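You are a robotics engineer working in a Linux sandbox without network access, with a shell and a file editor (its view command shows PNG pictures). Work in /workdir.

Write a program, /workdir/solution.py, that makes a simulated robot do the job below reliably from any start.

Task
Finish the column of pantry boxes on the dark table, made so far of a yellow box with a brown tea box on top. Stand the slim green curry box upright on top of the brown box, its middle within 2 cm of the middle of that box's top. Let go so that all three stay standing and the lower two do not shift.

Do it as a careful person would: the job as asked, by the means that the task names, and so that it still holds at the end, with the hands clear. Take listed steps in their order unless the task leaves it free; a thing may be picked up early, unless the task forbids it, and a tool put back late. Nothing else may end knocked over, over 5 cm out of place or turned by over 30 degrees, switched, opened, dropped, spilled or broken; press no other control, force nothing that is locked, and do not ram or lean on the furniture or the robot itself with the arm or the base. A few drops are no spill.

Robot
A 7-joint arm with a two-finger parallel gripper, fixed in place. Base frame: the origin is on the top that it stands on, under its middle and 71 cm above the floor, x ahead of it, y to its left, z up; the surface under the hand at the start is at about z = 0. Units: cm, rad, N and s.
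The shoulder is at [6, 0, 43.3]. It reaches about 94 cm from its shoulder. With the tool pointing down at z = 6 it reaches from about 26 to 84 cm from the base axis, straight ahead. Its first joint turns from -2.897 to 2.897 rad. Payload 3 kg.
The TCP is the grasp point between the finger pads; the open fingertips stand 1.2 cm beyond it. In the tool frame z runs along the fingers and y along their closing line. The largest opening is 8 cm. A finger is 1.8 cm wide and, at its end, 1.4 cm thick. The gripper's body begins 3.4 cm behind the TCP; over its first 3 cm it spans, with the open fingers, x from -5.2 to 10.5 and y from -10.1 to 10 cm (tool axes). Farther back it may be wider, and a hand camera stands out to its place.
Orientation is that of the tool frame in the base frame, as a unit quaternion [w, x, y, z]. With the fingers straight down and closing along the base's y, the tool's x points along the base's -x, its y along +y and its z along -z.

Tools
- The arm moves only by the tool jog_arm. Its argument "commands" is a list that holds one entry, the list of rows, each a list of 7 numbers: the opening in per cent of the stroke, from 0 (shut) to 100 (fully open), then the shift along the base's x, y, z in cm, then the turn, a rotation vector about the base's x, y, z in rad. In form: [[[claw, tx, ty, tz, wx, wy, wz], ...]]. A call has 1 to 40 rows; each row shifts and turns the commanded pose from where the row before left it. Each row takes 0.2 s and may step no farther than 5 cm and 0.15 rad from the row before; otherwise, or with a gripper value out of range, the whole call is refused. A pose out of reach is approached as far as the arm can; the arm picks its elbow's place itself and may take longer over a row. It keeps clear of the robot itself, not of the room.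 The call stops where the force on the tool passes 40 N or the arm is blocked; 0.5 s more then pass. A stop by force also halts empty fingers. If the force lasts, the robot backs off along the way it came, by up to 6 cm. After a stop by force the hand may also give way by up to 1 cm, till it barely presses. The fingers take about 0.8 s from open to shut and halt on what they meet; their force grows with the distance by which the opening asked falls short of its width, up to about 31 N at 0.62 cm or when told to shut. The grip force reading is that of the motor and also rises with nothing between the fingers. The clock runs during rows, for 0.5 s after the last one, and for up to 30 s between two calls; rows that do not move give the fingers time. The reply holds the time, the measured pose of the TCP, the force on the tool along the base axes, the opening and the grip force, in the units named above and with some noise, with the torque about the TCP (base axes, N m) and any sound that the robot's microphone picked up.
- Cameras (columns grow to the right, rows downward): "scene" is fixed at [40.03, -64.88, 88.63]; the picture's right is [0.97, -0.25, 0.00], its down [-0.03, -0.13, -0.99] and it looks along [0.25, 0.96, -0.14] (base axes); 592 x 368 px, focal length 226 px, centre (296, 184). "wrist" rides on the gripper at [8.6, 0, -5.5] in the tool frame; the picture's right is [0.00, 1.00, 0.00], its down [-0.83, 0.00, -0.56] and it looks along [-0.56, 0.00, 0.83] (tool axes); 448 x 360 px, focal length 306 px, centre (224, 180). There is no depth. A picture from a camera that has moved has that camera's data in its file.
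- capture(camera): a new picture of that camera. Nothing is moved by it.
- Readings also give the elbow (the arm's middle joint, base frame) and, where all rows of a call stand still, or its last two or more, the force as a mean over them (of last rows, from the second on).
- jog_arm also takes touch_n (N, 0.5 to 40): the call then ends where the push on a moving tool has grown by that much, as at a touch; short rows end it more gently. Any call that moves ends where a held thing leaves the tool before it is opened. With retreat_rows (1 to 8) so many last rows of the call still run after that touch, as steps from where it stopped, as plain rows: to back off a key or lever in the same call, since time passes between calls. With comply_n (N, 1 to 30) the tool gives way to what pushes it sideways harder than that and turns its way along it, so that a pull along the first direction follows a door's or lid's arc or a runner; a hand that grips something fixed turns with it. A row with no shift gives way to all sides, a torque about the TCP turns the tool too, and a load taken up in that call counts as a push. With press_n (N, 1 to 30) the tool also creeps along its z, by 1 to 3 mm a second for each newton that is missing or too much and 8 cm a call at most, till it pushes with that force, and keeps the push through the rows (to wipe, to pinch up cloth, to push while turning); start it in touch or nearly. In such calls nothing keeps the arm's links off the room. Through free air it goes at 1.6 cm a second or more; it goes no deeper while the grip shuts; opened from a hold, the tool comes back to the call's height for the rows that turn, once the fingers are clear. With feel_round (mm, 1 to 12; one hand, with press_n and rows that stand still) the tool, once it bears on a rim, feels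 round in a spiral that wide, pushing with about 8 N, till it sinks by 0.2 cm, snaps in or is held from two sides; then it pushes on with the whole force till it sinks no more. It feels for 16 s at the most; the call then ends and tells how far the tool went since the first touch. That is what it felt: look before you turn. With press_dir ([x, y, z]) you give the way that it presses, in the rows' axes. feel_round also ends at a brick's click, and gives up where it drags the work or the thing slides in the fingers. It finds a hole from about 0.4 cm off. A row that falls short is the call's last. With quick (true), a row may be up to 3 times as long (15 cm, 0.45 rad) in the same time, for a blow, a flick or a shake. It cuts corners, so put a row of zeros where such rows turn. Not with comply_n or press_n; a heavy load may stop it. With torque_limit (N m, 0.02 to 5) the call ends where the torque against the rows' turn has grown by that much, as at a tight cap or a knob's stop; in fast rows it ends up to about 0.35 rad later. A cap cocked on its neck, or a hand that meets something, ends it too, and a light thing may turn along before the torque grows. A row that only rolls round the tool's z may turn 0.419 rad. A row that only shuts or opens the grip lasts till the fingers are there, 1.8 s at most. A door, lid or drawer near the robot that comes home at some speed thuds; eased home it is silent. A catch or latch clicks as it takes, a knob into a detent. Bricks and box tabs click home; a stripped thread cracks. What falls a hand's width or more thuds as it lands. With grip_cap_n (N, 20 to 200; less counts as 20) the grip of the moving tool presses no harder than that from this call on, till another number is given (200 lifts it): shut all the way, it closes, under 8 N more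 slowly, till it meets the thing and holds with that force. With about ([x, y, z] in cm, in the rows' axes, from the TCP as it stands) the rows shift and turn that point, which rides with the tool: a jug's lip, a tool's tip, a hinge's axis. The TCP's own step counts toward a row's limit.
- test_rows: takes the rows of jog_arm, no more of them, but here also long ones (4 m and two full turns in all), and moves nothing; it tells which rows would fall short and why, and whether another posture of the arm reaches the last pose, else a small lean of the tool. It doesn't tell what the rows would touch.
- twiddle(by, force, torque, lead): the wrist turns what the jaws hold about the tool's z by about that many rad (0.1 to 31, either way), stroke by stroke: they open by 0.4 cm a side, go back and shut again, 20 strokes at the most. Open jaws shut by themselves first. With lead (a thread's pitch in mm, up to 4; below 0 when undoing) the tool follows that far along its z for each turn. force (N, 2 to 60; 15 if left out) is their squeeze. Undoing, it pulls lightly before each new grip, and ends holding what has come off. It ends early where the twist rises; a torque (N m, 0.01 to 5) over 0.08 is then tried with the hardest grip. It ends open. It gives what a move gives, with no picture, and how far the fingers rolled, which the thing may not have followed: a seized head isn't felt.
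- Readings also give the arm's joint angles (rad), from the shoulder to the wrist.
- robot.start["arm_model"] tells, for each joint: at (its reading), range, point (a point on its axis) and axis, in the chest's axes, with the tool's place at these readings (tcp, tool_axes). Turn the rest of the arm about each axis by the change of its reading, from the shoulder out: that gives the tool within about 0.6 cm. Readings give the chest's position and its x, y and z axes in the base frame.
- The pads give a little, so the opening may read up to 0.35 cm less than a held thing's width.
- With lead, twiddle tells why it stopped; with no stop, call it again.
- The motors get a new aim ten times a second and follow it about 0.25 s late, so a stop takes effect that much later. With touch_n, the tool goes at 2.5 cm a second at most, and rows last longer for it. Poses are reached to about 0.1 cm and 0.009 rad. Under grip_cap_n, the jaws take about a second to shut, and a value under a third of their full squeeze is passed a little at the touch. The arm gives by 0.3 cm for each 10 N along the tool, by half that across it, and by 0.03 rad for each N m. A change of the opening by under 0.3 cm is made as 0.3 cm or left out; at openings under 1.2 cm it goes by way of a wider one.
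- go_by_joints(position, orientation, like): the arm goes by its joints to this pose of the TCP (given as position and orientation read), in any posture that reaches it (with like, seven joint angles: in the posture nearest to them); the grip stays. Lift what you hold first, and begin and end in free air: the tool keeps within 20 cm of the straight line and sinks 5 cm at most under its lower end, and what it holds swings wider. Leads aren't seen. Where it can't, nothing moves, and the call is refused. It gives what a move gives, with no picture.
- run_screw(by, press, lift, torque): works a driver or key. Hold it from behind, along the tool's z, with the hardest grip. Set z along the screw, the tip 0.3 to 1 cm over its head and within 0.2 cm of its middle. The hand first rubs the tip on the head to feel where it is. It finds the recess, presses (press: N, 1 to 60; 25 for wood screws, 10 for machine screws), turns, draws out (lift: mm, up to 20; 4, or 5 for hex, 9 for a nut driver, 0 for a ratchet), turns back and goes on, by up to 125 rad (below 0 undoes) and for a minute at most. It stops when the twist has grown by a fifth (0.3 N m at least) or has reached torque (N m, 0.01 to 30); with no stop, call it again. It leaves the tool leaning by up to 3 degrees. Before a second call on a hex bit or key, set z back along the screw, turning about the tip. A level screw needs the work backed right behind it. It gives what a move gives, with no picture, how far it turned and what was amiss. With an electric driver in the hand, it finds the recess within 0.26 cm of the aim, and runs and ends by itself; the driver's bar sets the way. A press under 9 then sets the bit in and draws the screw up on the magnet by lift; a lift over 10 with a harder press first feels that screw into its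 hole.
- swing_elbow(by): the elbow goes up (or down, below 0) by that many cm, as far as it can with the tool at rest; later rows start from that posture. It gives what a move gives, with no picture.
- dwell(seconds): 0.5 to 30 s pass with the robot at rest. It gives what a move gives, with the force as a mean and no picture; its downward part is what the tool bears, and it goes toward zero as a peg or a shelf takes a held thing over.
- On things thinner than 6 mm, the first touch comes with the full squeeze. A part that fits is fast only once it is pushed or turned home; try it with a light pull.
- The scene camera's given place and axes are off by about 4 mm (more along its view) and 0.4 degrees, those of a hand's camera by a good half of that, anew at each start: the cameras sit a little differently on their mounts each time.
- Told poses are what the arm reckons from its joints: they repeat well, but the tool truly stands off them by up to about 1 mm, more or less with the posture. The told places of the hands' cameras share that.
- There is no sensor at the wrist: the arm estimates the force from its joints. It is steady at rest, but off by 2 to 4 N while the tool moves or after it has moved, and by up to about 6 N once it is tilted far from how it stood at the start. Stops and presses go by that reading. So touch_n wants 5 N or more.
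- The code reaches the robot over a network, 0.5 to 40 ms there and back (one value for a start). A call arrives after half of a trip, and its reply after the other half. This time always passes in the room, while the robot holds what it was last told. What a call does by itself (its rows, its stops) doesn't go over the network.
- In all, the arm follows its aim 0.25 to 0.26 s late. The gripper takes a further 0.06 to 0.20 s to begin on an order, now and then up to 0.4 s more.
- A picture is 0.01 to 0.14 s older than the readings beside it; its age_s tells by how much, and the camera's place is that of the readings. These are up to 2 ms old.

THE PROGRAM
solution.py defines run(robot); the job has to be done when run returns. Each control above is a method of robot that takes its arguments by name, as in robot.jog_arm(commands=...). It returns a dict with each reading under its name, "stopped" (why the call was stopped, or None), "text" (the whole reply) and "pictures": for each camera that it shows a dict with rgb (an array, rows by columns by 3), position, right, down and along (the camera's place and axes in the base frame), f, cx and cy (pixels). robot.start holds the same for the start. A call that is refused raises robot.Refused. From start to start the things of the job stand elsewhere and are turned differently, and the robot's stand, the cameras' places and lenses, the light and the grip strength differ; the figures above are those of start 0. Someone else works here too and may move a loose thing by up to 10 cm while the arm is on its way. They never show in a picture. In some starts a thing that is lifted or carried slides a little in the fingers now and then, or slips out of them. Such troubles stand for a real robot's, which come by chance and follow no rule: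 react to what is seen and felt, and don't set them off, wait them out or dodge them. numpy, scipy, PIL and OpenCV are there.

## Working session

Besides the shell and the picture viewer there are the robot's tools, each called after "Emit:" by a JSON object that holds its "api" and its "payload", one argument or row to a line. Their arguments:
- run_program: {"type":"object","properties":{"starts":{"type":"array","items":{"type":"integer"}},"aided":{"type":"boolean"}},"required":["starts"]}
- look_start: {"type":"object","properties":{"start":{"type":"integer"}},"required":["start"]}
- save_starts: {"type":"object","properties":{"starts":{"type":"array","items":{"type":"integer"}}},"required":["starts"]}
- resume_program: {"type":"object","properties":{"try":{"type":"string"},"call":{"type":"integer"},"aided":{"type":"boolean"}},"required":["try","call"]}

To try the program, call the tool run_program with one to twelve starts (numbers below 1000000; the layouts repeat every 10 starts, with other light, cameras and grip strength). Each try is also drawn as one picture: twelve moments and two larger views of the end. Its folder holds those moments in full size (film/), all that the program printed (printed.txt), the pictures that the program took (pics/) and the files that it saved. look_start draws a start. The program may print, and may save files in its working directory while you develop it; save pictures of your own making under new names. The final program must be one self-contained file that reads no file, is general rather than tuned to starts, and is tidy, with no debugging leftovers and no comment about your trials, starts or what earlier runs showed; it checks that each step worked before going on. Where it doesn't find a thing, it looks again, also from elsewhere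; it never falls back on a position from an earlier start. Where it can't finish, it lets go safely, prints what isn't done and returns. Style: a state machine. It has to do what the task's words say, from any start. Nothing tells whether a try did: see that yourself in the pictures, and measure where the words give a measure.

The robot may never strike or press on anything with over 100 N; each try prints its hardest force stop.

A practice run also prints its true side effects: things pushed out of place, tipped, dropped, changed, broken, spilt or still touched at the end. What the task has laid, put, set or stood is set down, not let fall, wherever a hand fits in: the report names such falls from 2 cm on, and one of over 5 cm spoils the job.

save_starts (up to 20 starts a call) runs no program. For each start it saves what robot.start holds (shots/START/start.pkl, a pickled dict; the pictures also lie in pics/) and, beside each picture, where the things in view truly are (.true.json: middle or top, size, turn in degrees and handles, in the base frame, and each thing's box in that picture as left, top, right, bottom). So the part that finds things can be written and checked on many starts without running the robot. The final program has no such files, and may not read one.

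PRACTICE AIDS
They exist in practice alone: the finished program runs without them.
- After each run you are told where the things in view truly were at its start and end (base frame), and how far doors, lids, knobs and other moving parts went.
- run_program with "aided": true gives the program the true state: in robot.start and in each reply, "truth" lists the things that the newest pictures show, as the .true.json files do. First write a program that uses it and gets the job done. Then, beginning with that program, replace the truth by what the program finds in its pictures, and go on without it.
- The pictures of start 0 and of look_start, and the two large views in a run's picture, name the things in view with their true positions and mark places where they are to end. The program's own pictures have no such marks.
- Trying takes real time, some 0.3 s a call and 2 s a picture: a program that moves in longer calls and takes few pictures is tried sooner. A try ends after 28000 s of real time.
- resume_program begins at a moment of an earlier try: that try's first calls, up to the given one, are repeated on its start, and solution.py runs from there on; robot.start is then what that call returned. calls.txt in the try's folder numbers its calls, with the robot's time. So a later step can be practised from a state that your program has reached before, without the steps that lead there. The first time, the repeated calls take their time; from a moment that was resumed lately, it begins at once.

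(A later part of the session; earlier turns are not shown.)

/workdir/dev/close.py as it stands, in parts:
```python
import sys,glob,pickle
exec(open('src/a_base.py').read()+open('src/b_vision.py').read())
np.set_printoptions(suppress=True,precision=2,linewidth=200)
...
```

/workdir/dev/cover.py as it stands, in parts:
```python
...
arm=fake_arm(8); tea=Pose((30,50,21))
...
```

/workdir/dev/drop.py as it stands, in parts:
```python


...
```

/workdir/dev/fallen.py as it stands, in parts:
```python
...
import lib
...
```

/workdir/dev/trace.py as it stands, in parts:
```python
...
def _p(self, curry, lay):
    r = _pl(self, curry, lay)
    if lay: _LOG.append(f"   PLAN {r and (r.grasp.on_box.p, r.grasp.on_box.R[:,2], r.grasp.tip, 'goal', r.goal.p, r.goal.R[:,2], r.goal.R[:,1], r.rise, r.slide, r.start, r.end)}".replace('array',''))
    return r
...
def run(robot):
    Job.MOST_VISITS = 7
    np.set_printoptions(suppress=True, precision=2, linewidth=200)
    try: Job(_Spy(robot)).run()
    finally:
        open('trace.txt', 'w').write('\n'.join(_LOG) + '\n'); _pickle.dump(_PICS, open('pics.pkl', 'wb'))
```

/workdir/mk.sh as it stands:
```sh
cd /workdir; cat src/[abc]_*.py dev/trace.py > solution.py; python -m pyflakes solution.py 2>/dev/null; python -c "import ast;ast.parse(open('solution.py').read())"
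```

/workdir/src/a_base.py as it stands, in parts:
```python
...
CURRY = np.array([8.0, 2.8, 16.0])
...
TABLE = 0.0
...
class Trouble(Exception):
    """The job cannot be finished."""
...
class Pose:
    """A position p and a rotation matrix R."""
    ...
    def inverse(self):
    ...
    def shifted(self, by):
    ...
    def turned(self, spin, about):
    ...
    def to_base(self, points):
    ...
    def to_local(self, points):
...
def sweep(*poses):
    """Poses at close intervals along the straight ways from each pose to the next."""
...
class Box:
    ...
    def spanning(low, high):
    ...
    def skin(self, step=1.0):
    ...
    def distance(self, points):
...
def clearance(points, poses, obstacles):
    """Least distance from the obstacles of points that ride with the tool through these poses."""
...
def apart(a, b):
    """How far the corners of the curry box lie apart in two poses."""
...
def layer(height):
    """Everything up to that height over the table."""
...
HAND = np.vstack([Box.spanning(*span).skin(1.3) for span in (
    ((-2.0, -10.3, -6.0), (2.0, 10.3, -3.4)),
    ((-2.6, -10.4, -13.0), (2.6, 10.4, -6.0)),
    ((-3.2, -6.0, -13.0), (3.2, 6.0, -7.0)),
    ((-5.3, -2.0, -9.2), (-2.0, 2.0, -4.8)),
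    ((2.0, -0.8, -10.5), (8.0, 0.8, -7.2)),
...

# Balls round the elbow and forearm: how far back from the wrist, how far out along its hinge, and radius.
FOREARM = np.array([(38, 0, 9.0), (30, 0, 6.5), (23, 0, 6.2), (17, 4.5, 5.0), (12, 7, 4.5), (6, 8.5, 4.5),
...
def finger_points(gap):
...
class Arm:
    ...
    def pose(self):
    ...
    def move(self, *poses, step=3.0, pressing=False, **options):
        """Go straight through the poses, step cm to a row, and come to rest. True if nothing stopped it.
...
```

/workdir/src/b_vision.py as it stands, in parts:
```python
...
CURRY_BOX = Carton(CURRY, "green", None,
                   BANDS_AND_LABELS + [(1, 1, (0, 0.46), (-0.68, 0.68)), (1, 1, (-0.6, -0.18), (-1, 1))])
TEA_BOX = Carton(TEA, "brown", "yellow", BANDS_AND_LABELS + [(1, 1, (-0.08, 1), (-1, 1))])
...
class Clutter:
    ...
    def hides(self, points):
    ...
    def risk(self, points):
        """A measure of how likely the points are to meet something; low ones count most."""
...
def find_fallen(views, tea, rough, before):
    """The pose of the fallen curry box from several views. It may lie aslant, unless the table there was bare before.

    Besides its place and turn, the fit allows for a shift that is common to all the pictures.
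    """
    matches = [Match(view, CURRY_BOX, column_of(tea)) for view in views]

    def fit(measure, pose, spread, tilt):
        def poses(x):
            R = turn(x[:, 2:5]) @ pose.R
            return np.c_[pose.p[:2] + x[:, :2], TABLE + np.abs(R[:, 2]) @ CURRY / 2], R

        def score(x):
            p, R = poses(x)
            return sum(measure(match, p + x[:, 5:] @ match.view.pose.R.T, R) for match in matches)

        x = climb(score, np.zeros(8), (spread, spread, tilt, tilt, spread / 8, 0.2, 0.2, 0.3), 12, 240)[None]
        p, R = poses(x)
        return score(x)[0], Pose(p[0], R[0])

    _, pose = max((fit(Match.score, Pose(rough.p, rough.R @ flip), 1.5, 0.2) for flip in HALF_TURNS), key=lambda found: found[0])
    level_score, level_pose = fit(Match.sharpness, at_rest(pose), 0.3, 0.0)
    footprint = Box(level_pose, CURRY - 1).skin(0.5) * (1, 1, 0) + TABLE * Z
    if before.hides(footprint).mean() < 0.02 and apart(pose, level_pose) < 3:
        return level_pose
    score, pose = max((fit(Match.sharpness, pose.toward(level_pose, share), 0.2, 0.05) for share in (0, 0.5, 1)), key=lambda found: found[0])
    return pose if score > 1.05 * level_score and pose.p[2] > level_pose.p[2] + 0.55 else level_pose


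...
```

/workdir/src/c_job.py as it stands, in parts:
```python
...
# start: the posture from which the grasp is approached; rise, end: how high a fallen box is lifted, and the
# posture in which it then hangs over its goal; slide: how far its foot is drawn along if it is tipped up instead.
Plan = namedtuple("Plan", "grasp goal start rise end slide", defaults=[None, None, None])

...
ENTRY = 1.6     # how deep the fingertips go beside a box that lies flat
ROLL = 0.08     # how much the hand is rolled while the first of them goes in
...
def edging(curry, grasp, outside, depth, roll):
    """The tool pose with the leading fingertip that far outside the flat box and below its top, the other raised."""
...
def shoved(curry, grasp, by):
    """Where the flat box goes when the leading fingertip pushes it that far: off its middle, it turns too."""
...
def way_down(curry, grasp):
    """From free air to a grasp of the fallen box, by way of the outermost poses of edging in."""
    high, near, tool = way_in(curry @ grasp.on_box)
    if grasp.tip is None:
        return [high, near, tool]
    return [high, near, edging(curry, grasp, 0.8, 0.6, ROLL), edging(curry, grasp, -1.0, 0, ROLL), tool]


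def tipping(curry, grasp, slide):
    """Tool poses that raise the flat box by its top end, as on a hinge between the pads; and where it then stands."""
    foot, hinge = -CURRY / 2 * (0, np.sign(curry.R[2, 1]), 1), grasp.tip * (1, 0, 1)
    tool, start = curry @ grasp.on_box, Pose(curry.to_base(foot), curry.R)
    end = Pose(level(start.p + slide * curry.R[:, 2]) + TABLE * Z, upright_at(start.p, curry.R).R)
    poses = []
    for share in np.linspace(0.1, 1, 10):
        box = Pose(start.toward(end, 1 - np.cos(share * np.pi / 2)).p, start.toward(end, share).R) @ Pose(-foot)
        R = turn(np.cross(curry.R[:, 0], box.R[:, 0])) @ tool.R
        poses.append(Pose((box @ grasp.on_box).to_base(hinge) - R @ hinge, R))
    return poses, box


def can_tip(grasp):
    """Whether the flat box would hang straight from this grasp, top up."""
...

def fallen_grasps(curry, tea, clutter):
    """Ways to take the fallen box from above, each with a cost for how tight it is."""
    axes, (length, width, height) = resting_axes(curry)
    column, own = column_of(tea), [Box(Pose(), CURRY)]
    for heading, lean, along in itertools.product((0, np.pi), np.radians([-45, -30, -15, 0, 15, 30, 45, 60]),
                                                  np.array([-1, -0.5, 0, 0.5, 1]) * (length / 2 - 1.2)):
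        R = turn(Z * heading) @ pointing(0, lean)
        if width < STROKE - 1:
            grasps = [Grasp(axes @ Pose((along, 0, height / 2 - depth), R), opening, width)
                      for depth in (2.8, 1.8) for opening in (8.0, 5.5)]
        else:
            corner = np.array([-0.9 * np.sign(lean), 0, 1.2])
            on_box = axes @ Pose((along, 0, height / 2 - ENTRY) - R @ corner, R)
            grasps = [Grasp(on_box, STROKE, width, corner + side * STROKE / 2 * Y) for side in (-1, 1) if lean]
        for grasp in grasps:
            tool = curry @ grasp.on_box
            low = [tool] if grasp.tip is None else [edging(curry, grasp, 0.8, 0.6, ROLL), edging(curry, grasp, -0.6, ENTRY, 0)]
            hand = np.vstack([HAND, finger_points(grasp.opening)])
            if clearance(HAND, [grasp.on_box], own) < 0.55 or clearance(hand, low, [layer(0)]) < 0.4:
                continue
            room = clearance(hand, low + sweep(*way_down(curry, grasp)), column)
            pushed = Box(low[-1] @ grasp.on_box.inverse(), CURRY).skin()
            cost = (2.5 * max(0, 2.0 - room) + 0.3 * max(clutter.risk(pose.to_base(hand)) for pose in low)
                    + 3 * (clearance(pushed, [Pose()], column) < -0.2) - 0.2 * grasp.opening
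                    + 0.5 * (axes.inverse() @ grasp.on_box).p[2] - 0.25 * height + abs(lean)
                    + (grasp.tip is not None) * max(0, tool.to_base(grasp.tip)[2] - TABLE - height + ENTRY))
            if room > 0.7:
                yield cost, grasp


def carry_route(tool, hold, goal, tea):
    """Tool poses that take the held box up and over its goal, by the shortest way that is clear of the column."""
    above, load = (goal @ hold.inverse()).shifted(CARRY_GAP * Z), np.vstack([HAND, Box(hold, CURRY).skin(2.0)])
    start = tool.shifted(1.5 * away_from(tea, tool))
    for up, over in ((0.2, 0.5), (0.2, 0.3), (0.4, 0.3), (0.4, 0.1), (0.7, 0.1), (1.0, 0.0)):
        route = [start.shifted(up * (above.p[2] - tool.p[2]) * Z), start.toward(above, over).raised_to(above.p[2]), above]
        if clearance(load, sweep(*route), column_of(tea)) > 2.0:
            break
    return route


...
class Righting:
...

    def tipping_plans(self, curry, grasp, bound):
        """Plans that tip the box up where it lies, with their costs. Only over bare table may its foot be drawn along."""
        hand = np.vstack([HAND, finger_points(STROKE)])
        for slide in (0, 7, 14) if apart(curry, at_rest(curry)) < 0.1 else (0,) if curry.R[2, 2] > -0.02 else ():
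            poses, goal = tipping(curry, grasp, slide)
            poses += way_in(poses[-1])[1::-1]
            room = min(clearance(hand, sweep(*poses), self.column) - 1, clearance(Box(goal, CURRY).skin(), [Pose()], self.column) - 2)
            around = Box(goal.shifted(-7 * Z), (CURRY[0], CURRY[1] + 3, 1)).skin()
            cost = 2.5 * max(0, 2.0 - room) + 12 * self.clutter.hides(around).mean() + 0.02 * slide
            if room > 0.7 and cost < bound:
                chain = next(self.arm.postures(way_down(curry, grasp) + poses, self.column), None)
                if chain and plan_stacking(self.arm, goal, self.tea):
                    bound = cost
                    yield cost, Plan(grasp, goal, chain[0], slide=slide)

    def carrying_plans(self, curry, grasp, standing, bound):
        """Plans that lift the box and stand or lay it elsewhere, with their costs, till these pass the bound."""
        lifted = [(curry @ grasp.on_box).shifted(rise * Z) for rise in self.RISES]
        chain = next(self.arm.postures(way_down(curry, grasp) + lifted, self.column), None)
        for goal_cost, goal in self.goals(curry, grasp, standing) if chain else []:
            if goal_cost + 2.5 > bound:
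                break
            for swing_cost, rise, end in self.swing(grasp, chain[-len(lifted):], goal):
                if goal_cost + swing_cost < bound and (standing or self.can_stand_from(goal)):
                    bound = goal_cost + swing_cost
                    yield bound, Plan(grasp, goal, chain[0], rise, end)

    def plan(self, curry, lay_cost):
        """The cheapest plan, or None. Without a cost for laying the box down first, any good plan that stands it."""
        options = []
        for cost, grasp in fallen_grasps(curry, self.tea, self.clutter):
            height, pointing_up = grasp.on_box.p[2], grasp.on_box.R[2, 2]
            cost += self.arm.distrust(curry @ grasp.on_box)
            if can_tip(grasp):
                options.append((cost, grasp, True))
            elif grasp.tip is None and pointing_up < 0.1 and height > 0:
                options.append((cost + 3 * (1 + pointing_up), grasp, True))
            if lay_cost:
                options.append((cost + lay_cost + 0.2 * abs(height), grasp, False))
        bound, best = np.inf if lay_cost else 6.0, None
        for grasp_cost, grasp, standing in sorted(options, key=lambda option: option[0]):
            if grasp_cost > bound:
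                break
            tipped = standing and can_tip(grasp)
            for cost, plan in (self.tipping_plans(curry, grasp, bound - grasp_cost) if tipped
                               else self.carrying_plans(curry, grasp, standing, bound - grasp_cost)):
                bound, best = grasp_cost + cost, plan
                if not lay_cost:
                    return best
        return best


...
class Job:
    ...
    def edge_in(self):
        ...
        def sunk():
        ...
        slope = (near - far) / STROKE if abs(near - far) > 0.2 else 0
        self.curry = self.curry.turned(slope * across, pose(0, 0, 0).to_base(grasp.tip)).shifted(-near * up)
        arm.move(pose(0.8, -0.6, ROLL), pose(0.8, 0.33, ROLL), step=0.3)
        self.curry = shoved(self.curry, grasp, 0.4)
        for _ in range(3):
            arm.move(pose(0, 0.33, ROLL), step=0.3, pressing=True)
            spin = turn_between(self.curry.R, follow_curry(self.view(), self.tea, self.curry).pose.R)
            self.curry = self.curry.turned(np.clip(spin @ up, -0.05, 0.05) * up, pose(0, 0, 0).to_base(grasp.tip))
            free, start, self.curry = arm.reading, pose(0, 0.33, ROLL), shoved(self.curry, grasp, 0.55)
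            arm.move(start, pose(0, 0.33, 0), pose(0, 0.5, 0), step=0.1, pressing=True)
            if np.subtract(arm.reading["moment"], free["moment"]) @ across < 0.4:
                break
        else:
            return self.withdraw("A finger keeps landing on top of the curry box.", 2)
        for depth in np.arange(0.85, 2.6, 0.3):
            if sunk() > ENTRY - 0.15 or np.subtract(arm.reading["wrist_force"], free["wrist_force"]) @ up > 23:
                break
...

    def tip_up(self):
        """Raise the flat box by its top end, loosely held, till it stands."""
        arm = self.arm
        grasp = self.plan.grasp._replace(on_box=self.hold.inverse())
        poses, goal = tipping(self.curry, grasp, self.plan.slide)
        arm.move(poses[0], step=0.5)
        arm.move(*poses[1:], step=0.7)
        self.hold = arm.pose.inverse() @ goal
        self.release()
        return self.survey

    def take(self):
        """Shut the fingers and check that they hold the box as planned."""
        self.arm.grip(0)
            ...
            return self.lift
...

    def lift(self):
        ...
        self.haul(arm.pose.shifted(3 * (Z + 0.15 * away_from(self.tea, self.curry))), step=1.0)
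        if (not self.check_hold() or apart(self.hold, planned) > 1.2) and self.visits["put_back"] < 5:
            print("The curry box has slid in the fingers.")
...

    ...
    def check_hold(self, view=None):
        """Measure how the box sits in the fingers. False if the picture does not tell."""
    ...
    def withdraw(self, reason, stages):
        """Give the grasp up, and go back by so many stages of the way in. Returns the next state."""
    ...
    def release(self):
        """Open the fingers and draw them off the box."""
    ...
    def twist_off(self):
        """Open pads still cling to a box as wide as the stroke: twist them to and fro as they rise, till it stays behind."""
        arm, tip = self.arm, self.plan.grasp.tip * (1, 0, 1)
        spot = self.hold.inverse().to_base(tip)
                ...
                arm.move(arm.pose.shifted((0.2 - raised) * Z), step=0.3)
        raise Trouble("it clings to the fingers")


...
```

View /tmp/m.png

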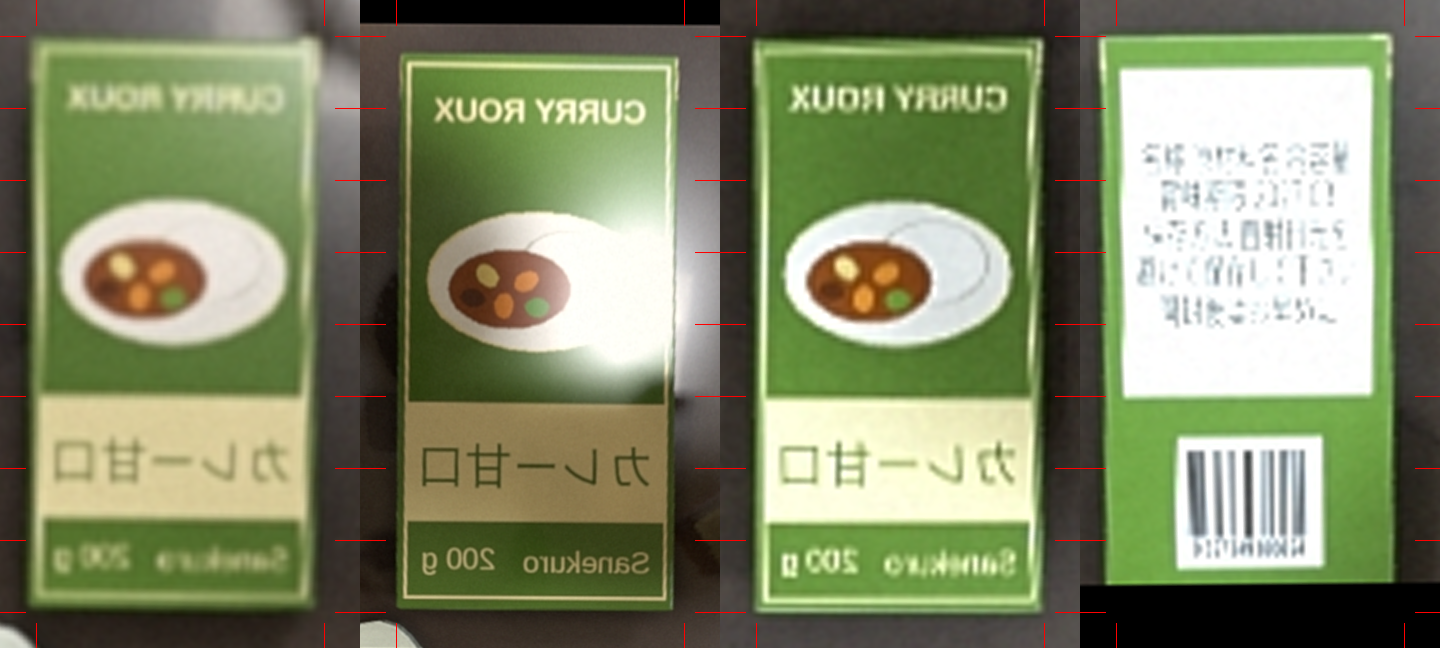

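```bash
cd /workdir; cp -r src src_v3; cat dev/cover.py; python - <<'E'
p='src/b_vision.py'; s=open(p).read()
s=s.replace("[(1, 1, (0, 0.46), (-0.68, 0.68)), (1, 1, (-0.6, -0.18), (-1, 1))]","[(1, 1, (-0.06, 0.41), (-0.72, 0.72)), (1, 1, (-0.68, -0.25), (-0.93, 0.93))]")
s=s.replace("before.hides(footprint).mean() < 0.02","before.hides(footprint).mean() < 0.06")
open(p,'w').write(s)

p='src/c_job.py'; s=open(p).read()
def cut(a,b,new=''):
    global s
    i=s.index(a); j=s.index(b,i); s=s[:i]+new+s[j:]
cut('def tipping(curry','def fallen_grasps')
cut('    def tipping_plans','    def carrying_plans')
cut('    def tip_up(self)','    def take(self)')
s=s.replace('''# posture in which it then hangs over its goal; slide: how far its foot is drawn along if it is tipped up instead.
Plan = namedtuple("Plan", "grasp goal start rise end slide", defaults=[None, None, None])''','''# posture in which it then hangs over its goal.
Plan = namedtuple("Plan", "grasp goal start rise end", defaults=[None, None])''')
cut('            if can_tip(grasp):','            if lay_cost:','''            # Pads that span the whole width only come off a standing box near its top.
            if (pointing_up < 0.1 and height > 0) if grasp.tip is None else (pointing_up < 0 and height > 5):
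                options.append((cost + 3 * (1 + pointing_up), grasp, True))
''')
cut('            tipped = standing and','                bound, best = grasp_cost','''            for cost, plan in self.carrying_plans(curry, grasp, standing, bound - grasp_cost):
''')
cut('            low = [tool] if grasp.tip','def carry_route','''            low, hand = way_down(curry, grasp)[2:], np.vstack([HAND, finger_points(grasp.opening)])
            if clearance(HAND, [grasp.on_box], own) < 0.55 or clearance(hand, low, [layer(0)]) < 0.4:
                continue
            room = clearance(hand, sweep(*way_down(curry, grasp)), column)
            cost = (2.5 * max(0, 2.0 - room) + 0.3 * max(clutter.risk(pose.to_base(hand)) for pose in low) + abs(lean)
                    - 0.2 * grasp.opening + 0.5 * (axes.inverse() @ grasp.on_box).p[2] - 0.25 * height)
            if grasp.tip is not None:
                squeezed = [clearance(Box(pose, CURRY).skin(), [Pose()], column) for pose in (curry, shoved(curry, grasp, 1.8))]
                cost += 15 * (squeezed[1] < min(0, squeezed[0])) + max(0, tool.to_base(grasp.tip)[2] - TABLE - height + ENTRY)
            if room > 0.7:
                yield cost, grasp


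''')
s=s.replace('''    return [high, near, edging(curry, grasp, 0.8, 0.6, ROLL), edging(curry, grasp, -1.0, 0, ROLL), tool]''',
'''    return [high, near, edging(curry, grasp, 0.8, 0.6, ROLL), shoved(curry, grasp, 1.0) @ grasp.on_box]''')
cut('            free, start, self.curry','    def take(self)','''            free, start, self.curry = arm.reading["wrist_force"], pose(0, 0.33, ROLL), shoved(self.curry, grasp, 0.5)
            arm.move(start, pose(0, 0.33, 0), step=0.1, pressing=True)
            for depth in np.arange(0.6, 2.6, 0.3):
                arm.move(pose(0, depth, 0), step=0.1, pressing=True)
                if sunk() > ENTRY - 0.15 or np.subtract(arm.reading["wrist_force"], free) @ up > 23:
                    break
            if sunk() > 0.9:
                self.curry = arm.pose.shifted((sunk() - ENTRY) * up) @ grasp.on_box.inverse()
                return self.take
        self.hold = arm.pose.inverse() @ self.curry
        arm.move(pose(0, 0, 0), step=0.3, pressing=True)
        self.release()
        return self.withdraw("The fingers did not get round the curry box.", 0)

''')
s=s.replace('''        if (not self.check_hold() or apart(self.hold, planned) > 1.2) and''','''        if (not self.check_hold() or apart(self.hold, planned) > (4 if self.plan.rise else 1.2)) and''')
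cut('        arm, tip = self.arm, self.plan.grasp.tip','        raise Trouble("it clings','''        arm, box = self.arm, self.curry
        for _ in range(40):
            start = arm.pose
            depths = -Box(box, CURRY).distance(start.to_base(PAD))
            if depths.max() < -0.5:
                return
            middle = start.to_base(PAD[depths >= min(0, depths.max())].mean(0))
            arm.move(*[start.turned(0.139 * (-1) ** k * start.R[:, 1], middle).shifted(0.04 * k * Z) for k in range(10)],
                     start.shifted(0.4 * Z), step=3.5)
            box = arm.pose @ self.hold if self.check_hold() else self.curry
            raised = (self.curry.to_local(middle) @ (box.R - self.curry.R).T + box.p - self.curry.p)[2]
            if raised > 0.4:
                arm.move(arm.pose.shifted((0.2 - raised) * Z), step=0.3)
''')
open(p,'w').write(s)
p='src/a_base.py'; s=open(p).read()
s=s.replace('''# Balls round the elbow''','''# Points on a finger pad, as seen along the closing line.
PAD = Box.spanning((-0.9, 0, -1.0), (0.9, 0, 1.2)).skin(0.2)

# Balls round the elbow''')
open(p,'w').write(s)
p='dev/trace.py'; s=open(p).read()
s=s.replace("r.rise, r.slide, r.start","r.rise, r.start").replace("MOST_VISITS = 7","MOST_VISITS = 9")
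open(p,'w').write(s)
E
sh mk.sh; python -c "import solution; print(solution.PAD.shape)"; python dev/fallen.py 9 runs/04[256]* runs/062* runs/064_start126
```

```text
exec(open('/workdir/dev/lib.py').read())
arm=fake_arm(8); tea=Pose((30,50,21))
class FakeClutter(Clutter):
    def __init__(s): pass
    def hides(s,p): return (p[:,0]>39)|(p[:,1]<12)|((p[:,0]<10)&(p[:,2]<7))|(p[:,0]<-12)
def yaw_of(R): return round(np.degrees(np.arctan2(R[1,2],R[0,2])))
if __name__=='__main__':
    pass
    for rest,name in ((FLAT,'flat'),(ON_EDGE,'edge')):
      for xy in eval(sys.argv[1]):
        for top in range(-180,180,45):
            R=turn(Z*np.radians(top-yaw_of(rest)))@rest; curry=at_rest(Pose((*xy,0),R))
            if clearance(Box(curry,CURRY).skin(),[Pose()],column_of(tea))<0: continue
            t0=time.time()
            try:
                p=Righting(arm,tea,FakeClutter()).plan(curry,7); g=p.grasp.on_box
                print(name,xy,top,'STAND' if is_upright(p.goal) else f'lay{yaw_of(p.goal.R)}',p.goal.p[:2],'h',g.p[2].round(1),'up',g.R[2,2].round(2),'rise',p.rise,'slide',p.slide,'j3',p.start[2].round(1),f'{time.time()-t0:.0f}s',flush=True)
            except AttributeError as e: print(name,xy,top,'NONE',f'{time.time()-t0:.0f}s',flush=True)
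(120, 3)
runs/042_start36 [20.7, 45.9, 1.4] err [-0.07 -0.01  0.  ] [ 0.  1. -0.] 90 4.5
runs/045_start211 [9.1, 65.0, 2.0] err [0.04 0.07 0.61] [ 0.13 -0.99  0.09] 86 5.0
runs/046_start221 [9.8, 69.7, 2.7] err [ 0.04  0.06 -0.06] [ 0.06 -0.99  0.13] 83 4.2
runs/062_start36 [22.1, 35.6, 1.4] err [-0.06  0.06  0.  ] [-0.  1. -0.] 90 4.9
runs/062_start36 [22.1, 35.6, 1.4] err [-0.1   0.06  0.  ] [-0.  1. -0.] 90 4.6
runs/062_start36 [21.6, 37.1, 1.4] err [-0.03  0.02  0.  ] [ 0.  1. -0.] 90 4.5
runs/062_start36 [18.6, 37.3, 1.4] err [-0.07  0.07  0.  ] [-0.  1. -0.] 90 4.4
runs/062_start36 [19.4, 37.5, 1.4] err [-0.06  0.09  0.  ] [0. 1. 0.] 90 4.0
runs/062_start36 [18.6, 37.4, 1.4] err [-0.09  0.    0.  ] [0. 1. 0.] 90 4.1
runs/062_start36 [19.4, 37.1, 1.4] err [-0.08  0.08  0.  ] [ 0.  1. -0.] 90 4.9
runs/064_start126 [20.1, 51.7, 1.4] err [-0.14 -0.03  0.  ] [-0.  1.  0.] 90 5.4
runs/064_start126 [19.9, 63.6, 1.4] err [-0.24  0.09  0.  ] [-0.  1. -0.] 90 5.7
runs/064_start126 [20.2, 63.1, 1.4] err [-0.2   0.06  0.  ] [0. 1. 0.] 90 4.9
runs/064_start126 [20.2, 63.1, 1.4] err [-0.2   0.04  0.  ] [ 0.  1. -0.] 90 4.4
runs/064_start126 [20.5, 62.2, 1.4] err [-0.18 -0.02  0.  ] [0. 1. 0.] 90 4.3
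runs/064_start126 [20.5, 62.2, 1.4] err [-0.21 -0.03  0.  ] [0. 1. 0.] 90 4.5
```

```bash
cd /workdir; sed -i "s/,'slide',p.slide//; s/for rest,name in ((FLAT,'flat'),(ON_EDGE,'edge')):/for rest,name in ((FLAT,'flat'),(ON_EDGE,'edge'))[:int(sys.argv[2])]:/" dev/cover.py; (timeout 550 python dev/cover.py '((20,62),(28,75))' 1 > /tmp/c1.txt &  timeout 550 python dev/cover.py '((18,45),(28,63))' 1 > /tmp/c2.txt; wait); cat /tmp/c1.txt /tmp/c2.txt
```

```text
flat (20, 62) -180 STAND [22. 64.] h 6.2 up -0.26 rise 16.0 j3 -0.0 11s
flat (20, 62) -135 lay165 [24. 70.] h -2.8 up 0.26 rise 9.0 j3 -0.8 20s
flat (20, 62) -90 lay-150 [24. 70.] h 0.6 up 0.26 rise 24.0 j3 -0.1 64s
flat (20, 62) -45 lay165 [24. 70.] h 0.2 up 0.5 rise 16.0 j3 -0.0 57s
flat (20, 62) 0 lay-150 [24. 70.] h 0.6 up 0.26 rise 9.0 j3 -0.0 71s
flat (20, 62) 45 STAND [22. 64.] h 6.2 up -0.26 rise 24.0 j3 0.0 11s
flat (20, 62) 90 STAND [22. 64.] h 6.2 up -0.26 rise 24.0 j3 -0.0 10s
flat (20, 62) 135 STAND [22. 64.] h 6.2 up -0.26 rise 16.0 j3 1.5 10s
flat (28, 75) -180 NONE 1s
flat (28, 75) -135 STAND [22. 36.] h 6.2 up -0.26 rise 9.0 j3 -0.8 5s
flat (28, 75) -90 STAND [22. 64.] h 6.2 up -0.26 rise 24.0 j3 -0.7 5s
flat (28, 75) -45 STAND [22. 36.] h 6.2 up -0.26 rise 9.0 j3 -0.5 6s
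flat (28, 75) 0 NONE 1s
flat (28, 75) 45 lay165 [24. 70.] h 0.6 up 0.26 rise 9.0 j3 -0.0 56s
flat (28, 75) 90 lay180 [24. 70.] h 0.6 up 0.26 rise 9.0 j3 0.0 49s
flat (28, 75) 135 lay165 [24. 70.] h 0.2 up 0.5 rise 9.0 j3 -0.5 9s
flat (18, 45) -90 lay-150 [24. 70.] h 7.4 up 0.26 rise 24.0 j3 0.7 49s
flat (18, 45) -45 lay165 [24. 70.] h -2.8 up 0.26 rise 24.0 j3 0.0 42s
flat (18, 45) 90 lay180 [24. 70.] h -7.4 up -0.26 rise 35.0 j3 0.7 47s
flat (18, 45) 135 STAND [22. 64.] h 6.2 up -0.26 rise 16.0 j3 1.5 5s
flat (28, 63) -180 STAND [24. 70.] h 7.0 up -0.71 rise 24.0 j3 -0.1 20s
flat (28, 63) -135 lay165 [24. 70.] h -2.8 up 0.26 rise 35.0 j3 0.0 36s
flat (28, 63) -90 lay180 [28. 66.] h -2.8 up 0.26 rise 35.0 j3 0.0 66s
flat (28, 63) -45 lay165 [24. 70.] h 0.2 up 0.5 rise 35.0 j3 -0.0 138s
flat (28, 63) 0 lay30 [22. 64.] h -6.6 up 0.5 rise 16.0 j3 -0.0 17s
flat (28, 63) 45 lay165 [28. 66.] h 2.8 up -0.26 rise 35.0 j3 0.0 45s
flat (28, 63) 90 lay120 [22. 64.] h 2.8 up -0.26 rise 35.0 j3 0.0 18s
flat (28, 63) 135 STAND [22. 64.] h 6.2 up -0.26 rise 35.0 j3 -0.9 14s
```

```bash
cd /workdir; cat src/[abc]_*.py dev/trace.py dev/drop.py > solution.py; python -c "import solution"
```

```text
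(no output)
```

Emit:
{"api": "run_program", "payload": {
  "starts": [122,124,126,36],
  "aided": true
}}

```text
start 122: the program ran to its end; ended at 65 s after 34 calls; force stops 0; side effects: curry tipped; curry was dropped, not set down; picture: runs/066_start122/film.png
truly, at the start (base frame, cm): curry roux box middle [26.1, 74.9, 8.0], turned 180.0 degrees; roasted tea box middle [30.0, 50.0, 21.0], turned 180.0 degrees
truly, at the end (base frame, cm): curry roux box middle [29.0, 86.8, 1.4], turned -177.0 degrees; roasted tea box middle [30.0, 50.0, 21.0], turned 180.0 degrees
truly, parts that move: dumpling press leaf turns from 0 (shut) to 180 (open) degrees: -0 at the start, -0 to -0 on the way, -0 at the end
The curry box slipped out of the fingers.
Not done: the curry box is not standing on the column, because the hand cannot get at it.

start 124: the program ran to its end; ended at 241 s after 171 calls; force stops 0; side effects: curry was dropped, not set down; picture: runs/066_start124/film.png
truly, at the start (base frame, cm): curry roux box middle [19.5, 64.5, 8.0], turned 180.0 degrees; roasted tea box middle [30.0, 50.0, 21.0], turned 180.0 degrees
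truly, at the end (base frame, cm): curry roux box middle [21.4, 56.3, 7.9], turned -171.0 degrees; roasted tea box middle [29.9, 49.7, 21.0], turned -177.0 degrees; barley tea box middle [29.9, 49.6, 7.5], turned -177.0 degrees; rice ball mould middle [1.8, 53.0, 2.0], turned 90.0 degrees; rice ball plunger middle [6.7, 43.1, 2.5], turned 90.0 degrees; folded dumpling skin middle [7.5, 65.0, 0.4], turned 90.0 degrees; cooked rice portion middle [-7.0, 64.0, 2.5], turned 90.0 degrees; measuring jug middle [0.0, 31.8, 6.0], turned 90.0 degrees; dumpling press middle [6.8, 77.0, 0.9], turned 90.0 degrees; soy sauce dish middle [-7.0, 64.0, 0.9], turned 90.0 degrees; dumpling press leaf middle [1.4, 77.0, 1.1], turned to -0.0 degrees (shut 0.0, open 180.0)
truly, parts that move: hot water key slides from 0 (shut) to 2 (open) mm: -0 at the start, -0 to -0 on the way, -0 at the end; dumpling press leaf turns from 0 (shut) to 180 (open) degrees: -0 at the start, -0 to -0 on the way, -0 at the end; rice cooker start key slides from 0 (shut) to 2 (open) mm: -0 at the start, -0 to -0 on the way, -0 at the end; rice cooker cancel key slides from 0 (shut) to 2 (open) mm: -0 at the start, -0 to -0 on the way, -0 at the end
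The curry box slipped out of the fingers.
The curry box is not where it was seen before.
The curry box is not where it was seen before.
The curry box is not where it was seen before.
The curry box is not where it was seen before.
The curry box is not where it was seen before.
The curry box is not where it was seen before.
The curry box is not where it was seen before.
The curry box is not where it was seen before.
Not done: the curry box is not standing on the column, because the step 'survey' keeps failing.

start 126: the program ran to its end; ended at 91 s after 61 calls; force stops 0; side effects: none; picture: runs/066_start126/film.png
truly, at the start (base frame, cm): curry roux box middle [18.8, 60.9, 8.0], turned 180.0 degrees; roasted tea box middle [30.0, 50.0, 21.0], turned 180.0 degrees; rice cooker lid middle [-26.9, 40.0, 18.4], turned to -0.0 degrees (shut 0.0, open 88.0); rice cooker start key middle [-13.6, 45.2, 16.8], slid to -0.0 (shut 0.0, open 0.2); rice cooker cancel key middle [-13.6, 34.8, 16.8], slid to -0.0 (shut 0.0, open 0.2); hot water unlock key middle [-16.2, 70.8, 24.3], slid to -0.0 (shut 0.0, open 0.2); hot water pot lid middle [-29.3, 73.0, 25.5], turned to -0.0 degrees (shut 0.0, open 85.0); hot water key middle [-16.2, 75.2, 24.3], slid to -0.0 (shut 0.0, open 0.2); rice cooker middle [-24.0, 40.0, 8.3], turned 90.0 degrees
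truly, at the end (base frame, cm): curry roux box middle [30.2, 50.0, 35.0], turned 180.0 degrees; roasted tea box middle [30.0, 50.0, 21.0], turned 180.0 degrees
truly, parts that move: rice cooker lid turns from 0 (shut) to 88 (open) degrees: -0 at the start, -0 to -0 on the way, -0 at the end; rice cooker start key slides from 0 (shut) to 2 (open) mm: -0 at the start, -0 to -0 on the way, -0 at the end; rice cooker cancel key slides from 0 (shut) to 2 (open) mm: -0 at the start, -0 to -0 on the way, -0 at the end; hot water unlock key slides from 0 (shut) to 2 (open) mm: -0 at the start, -0 to -0 on the way, -0 at the end; hot water pot lid turns from 0 (shut) to 85 (open) degrees: -0 at the start, -0 to -0 on the way, -0 at the end; hot water key slides from 0 (shut) to 2 (open) mm: -0 at the start, -0 to -0 on the way, -0 at the end; dumpling press leaf turns from 0 (shut) to 180 (open) degrees: -0 at the start, -0 to -0 on the way, -0 at the end
The curry box slipped out of the fingers.
Done: the curry box stands on the brown box, 0.3 cm from the middle of its top.

start 36: the program ran to its end; ended at 272 s after 181 calls; force stops 0; side effects: curry was dropped, not set down; picture: runs/066_start36/film.png
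truly, at the start (base frame, cm): curry roux box middle [18.8, 60.9, 8.0], turned 180.0 degrees; roasted tea box middle [30.0, 50.0, 21.0], turned 180.0 degrees
truly, at the end (base frame, cm): curry roux box middle [23.9, 57.0, 8.0], turned 180.0 degrees; roasted tea box middle [30.1, 49.9, 21.0], turned -178.0 degrees; barley tea box middle [30.0, 50.0, 7.5], turned -180.0 degrees; folded dumpling skin middle [7.5, 65.0, 0.4], turned 90.0 degrees; dumpling press middle [6.8, 77.0, 0.9], turned 90.0 degrees; cooked rice portion middle [-7.0, 64.0, 2.5], turned 90.0 degrees; dumpling press leaf middle [1.4, 77.0, 1.1], turned to -0.0 degrees (shut 0.0, open 180.0)
truly, parts that move: rice cooker start key slides from 0 (shut) to 2 (open) mm: -0 at the start, -0 to -0 on the way, -0 at the end; dumpling press leaf turns from 0 (shut) to 180 (open) degrees: -0 at the start, -0 to -0 on the way, -0 at the end
The curry box slipped out of the fingers.
The curry box is not where it was seen before.
The curry box is not where it was seen before.
The curry box is not where it was seen before.
The curry box is not where it was seen before.
The curry box is not where it was seen before.
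The curry box is not where it was seen before.
The curry box is not where it was seen before.
The curry box is not where it was seen before.
Not done: the curry box is not standing on the column, because the step 'survey' keeps failing.
```

```bash
cd /workdir && ls && wc -l src/*.py dev/*.py && cat dev/t.sh mk.sh && ls runs | tail -20
```

```text
dev
mk.sh
pics
runs
shots
solution.py
src
src_v1
src_v2
src_v3
start0
   352 src/a_base.py
   313 src/b_vision.py
   616 src/c_job.py
    70 dev/aided_job.py
    50 dev/arm.py
    21 dev/close.py
    39 dev/col.py
    18 dev/cover.py
    20 dev/data.py
    20 dev/drop.py
    27 dev/ev1.py
    36 dev/ev2.py
    25 dev/ev3.py
    11 dev/ev4.py
    10 dev/ev5.py
    17 dev/ev6.py
     7 dev/exp.py
     9 dev/explib.py
    20 dev/faces.py
    20 dev/fallen.py
    21 dev/hand.py
    20 dev/lib.py
    18 dev/links.py
    11 dev/mont.py
    11 dev/montage.py
   233 dev/motion.py
     7 dev/plan.py
    35 dev/route.py
    16 dev/show.py
     6 dev/stop.py
     8 dev/sum.py
    12 dev/t.py
    54 dev/trace.py
   133 dev/vision.py
  2286 total
grep -v "^  pic.*scene\|find_column\|^    jog\|find_curry" runs/$1/trace.txt | sed 's/stopped in row.*as much as was asked.*/touch/; s/ j=\[.*//; s/wrist //' | cut -c1-${2:-170}
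cd /workdir; cat src/[abc]_*.py dev/trace.py > solution.py; python -m pyflakes solution.py 2>/dev/null; python -c "import ast;ast.parse(open('solution.py').read())"
063_start113
063_start114
063_start115
063_start116
063_start117
063_start118
063_start119
063_start120
063_start121
064_start122
064_start123
064_start124
064_start125
064_start126
064_start128
065_start124
066_start122
066_start124
066_start126
066_start36
```

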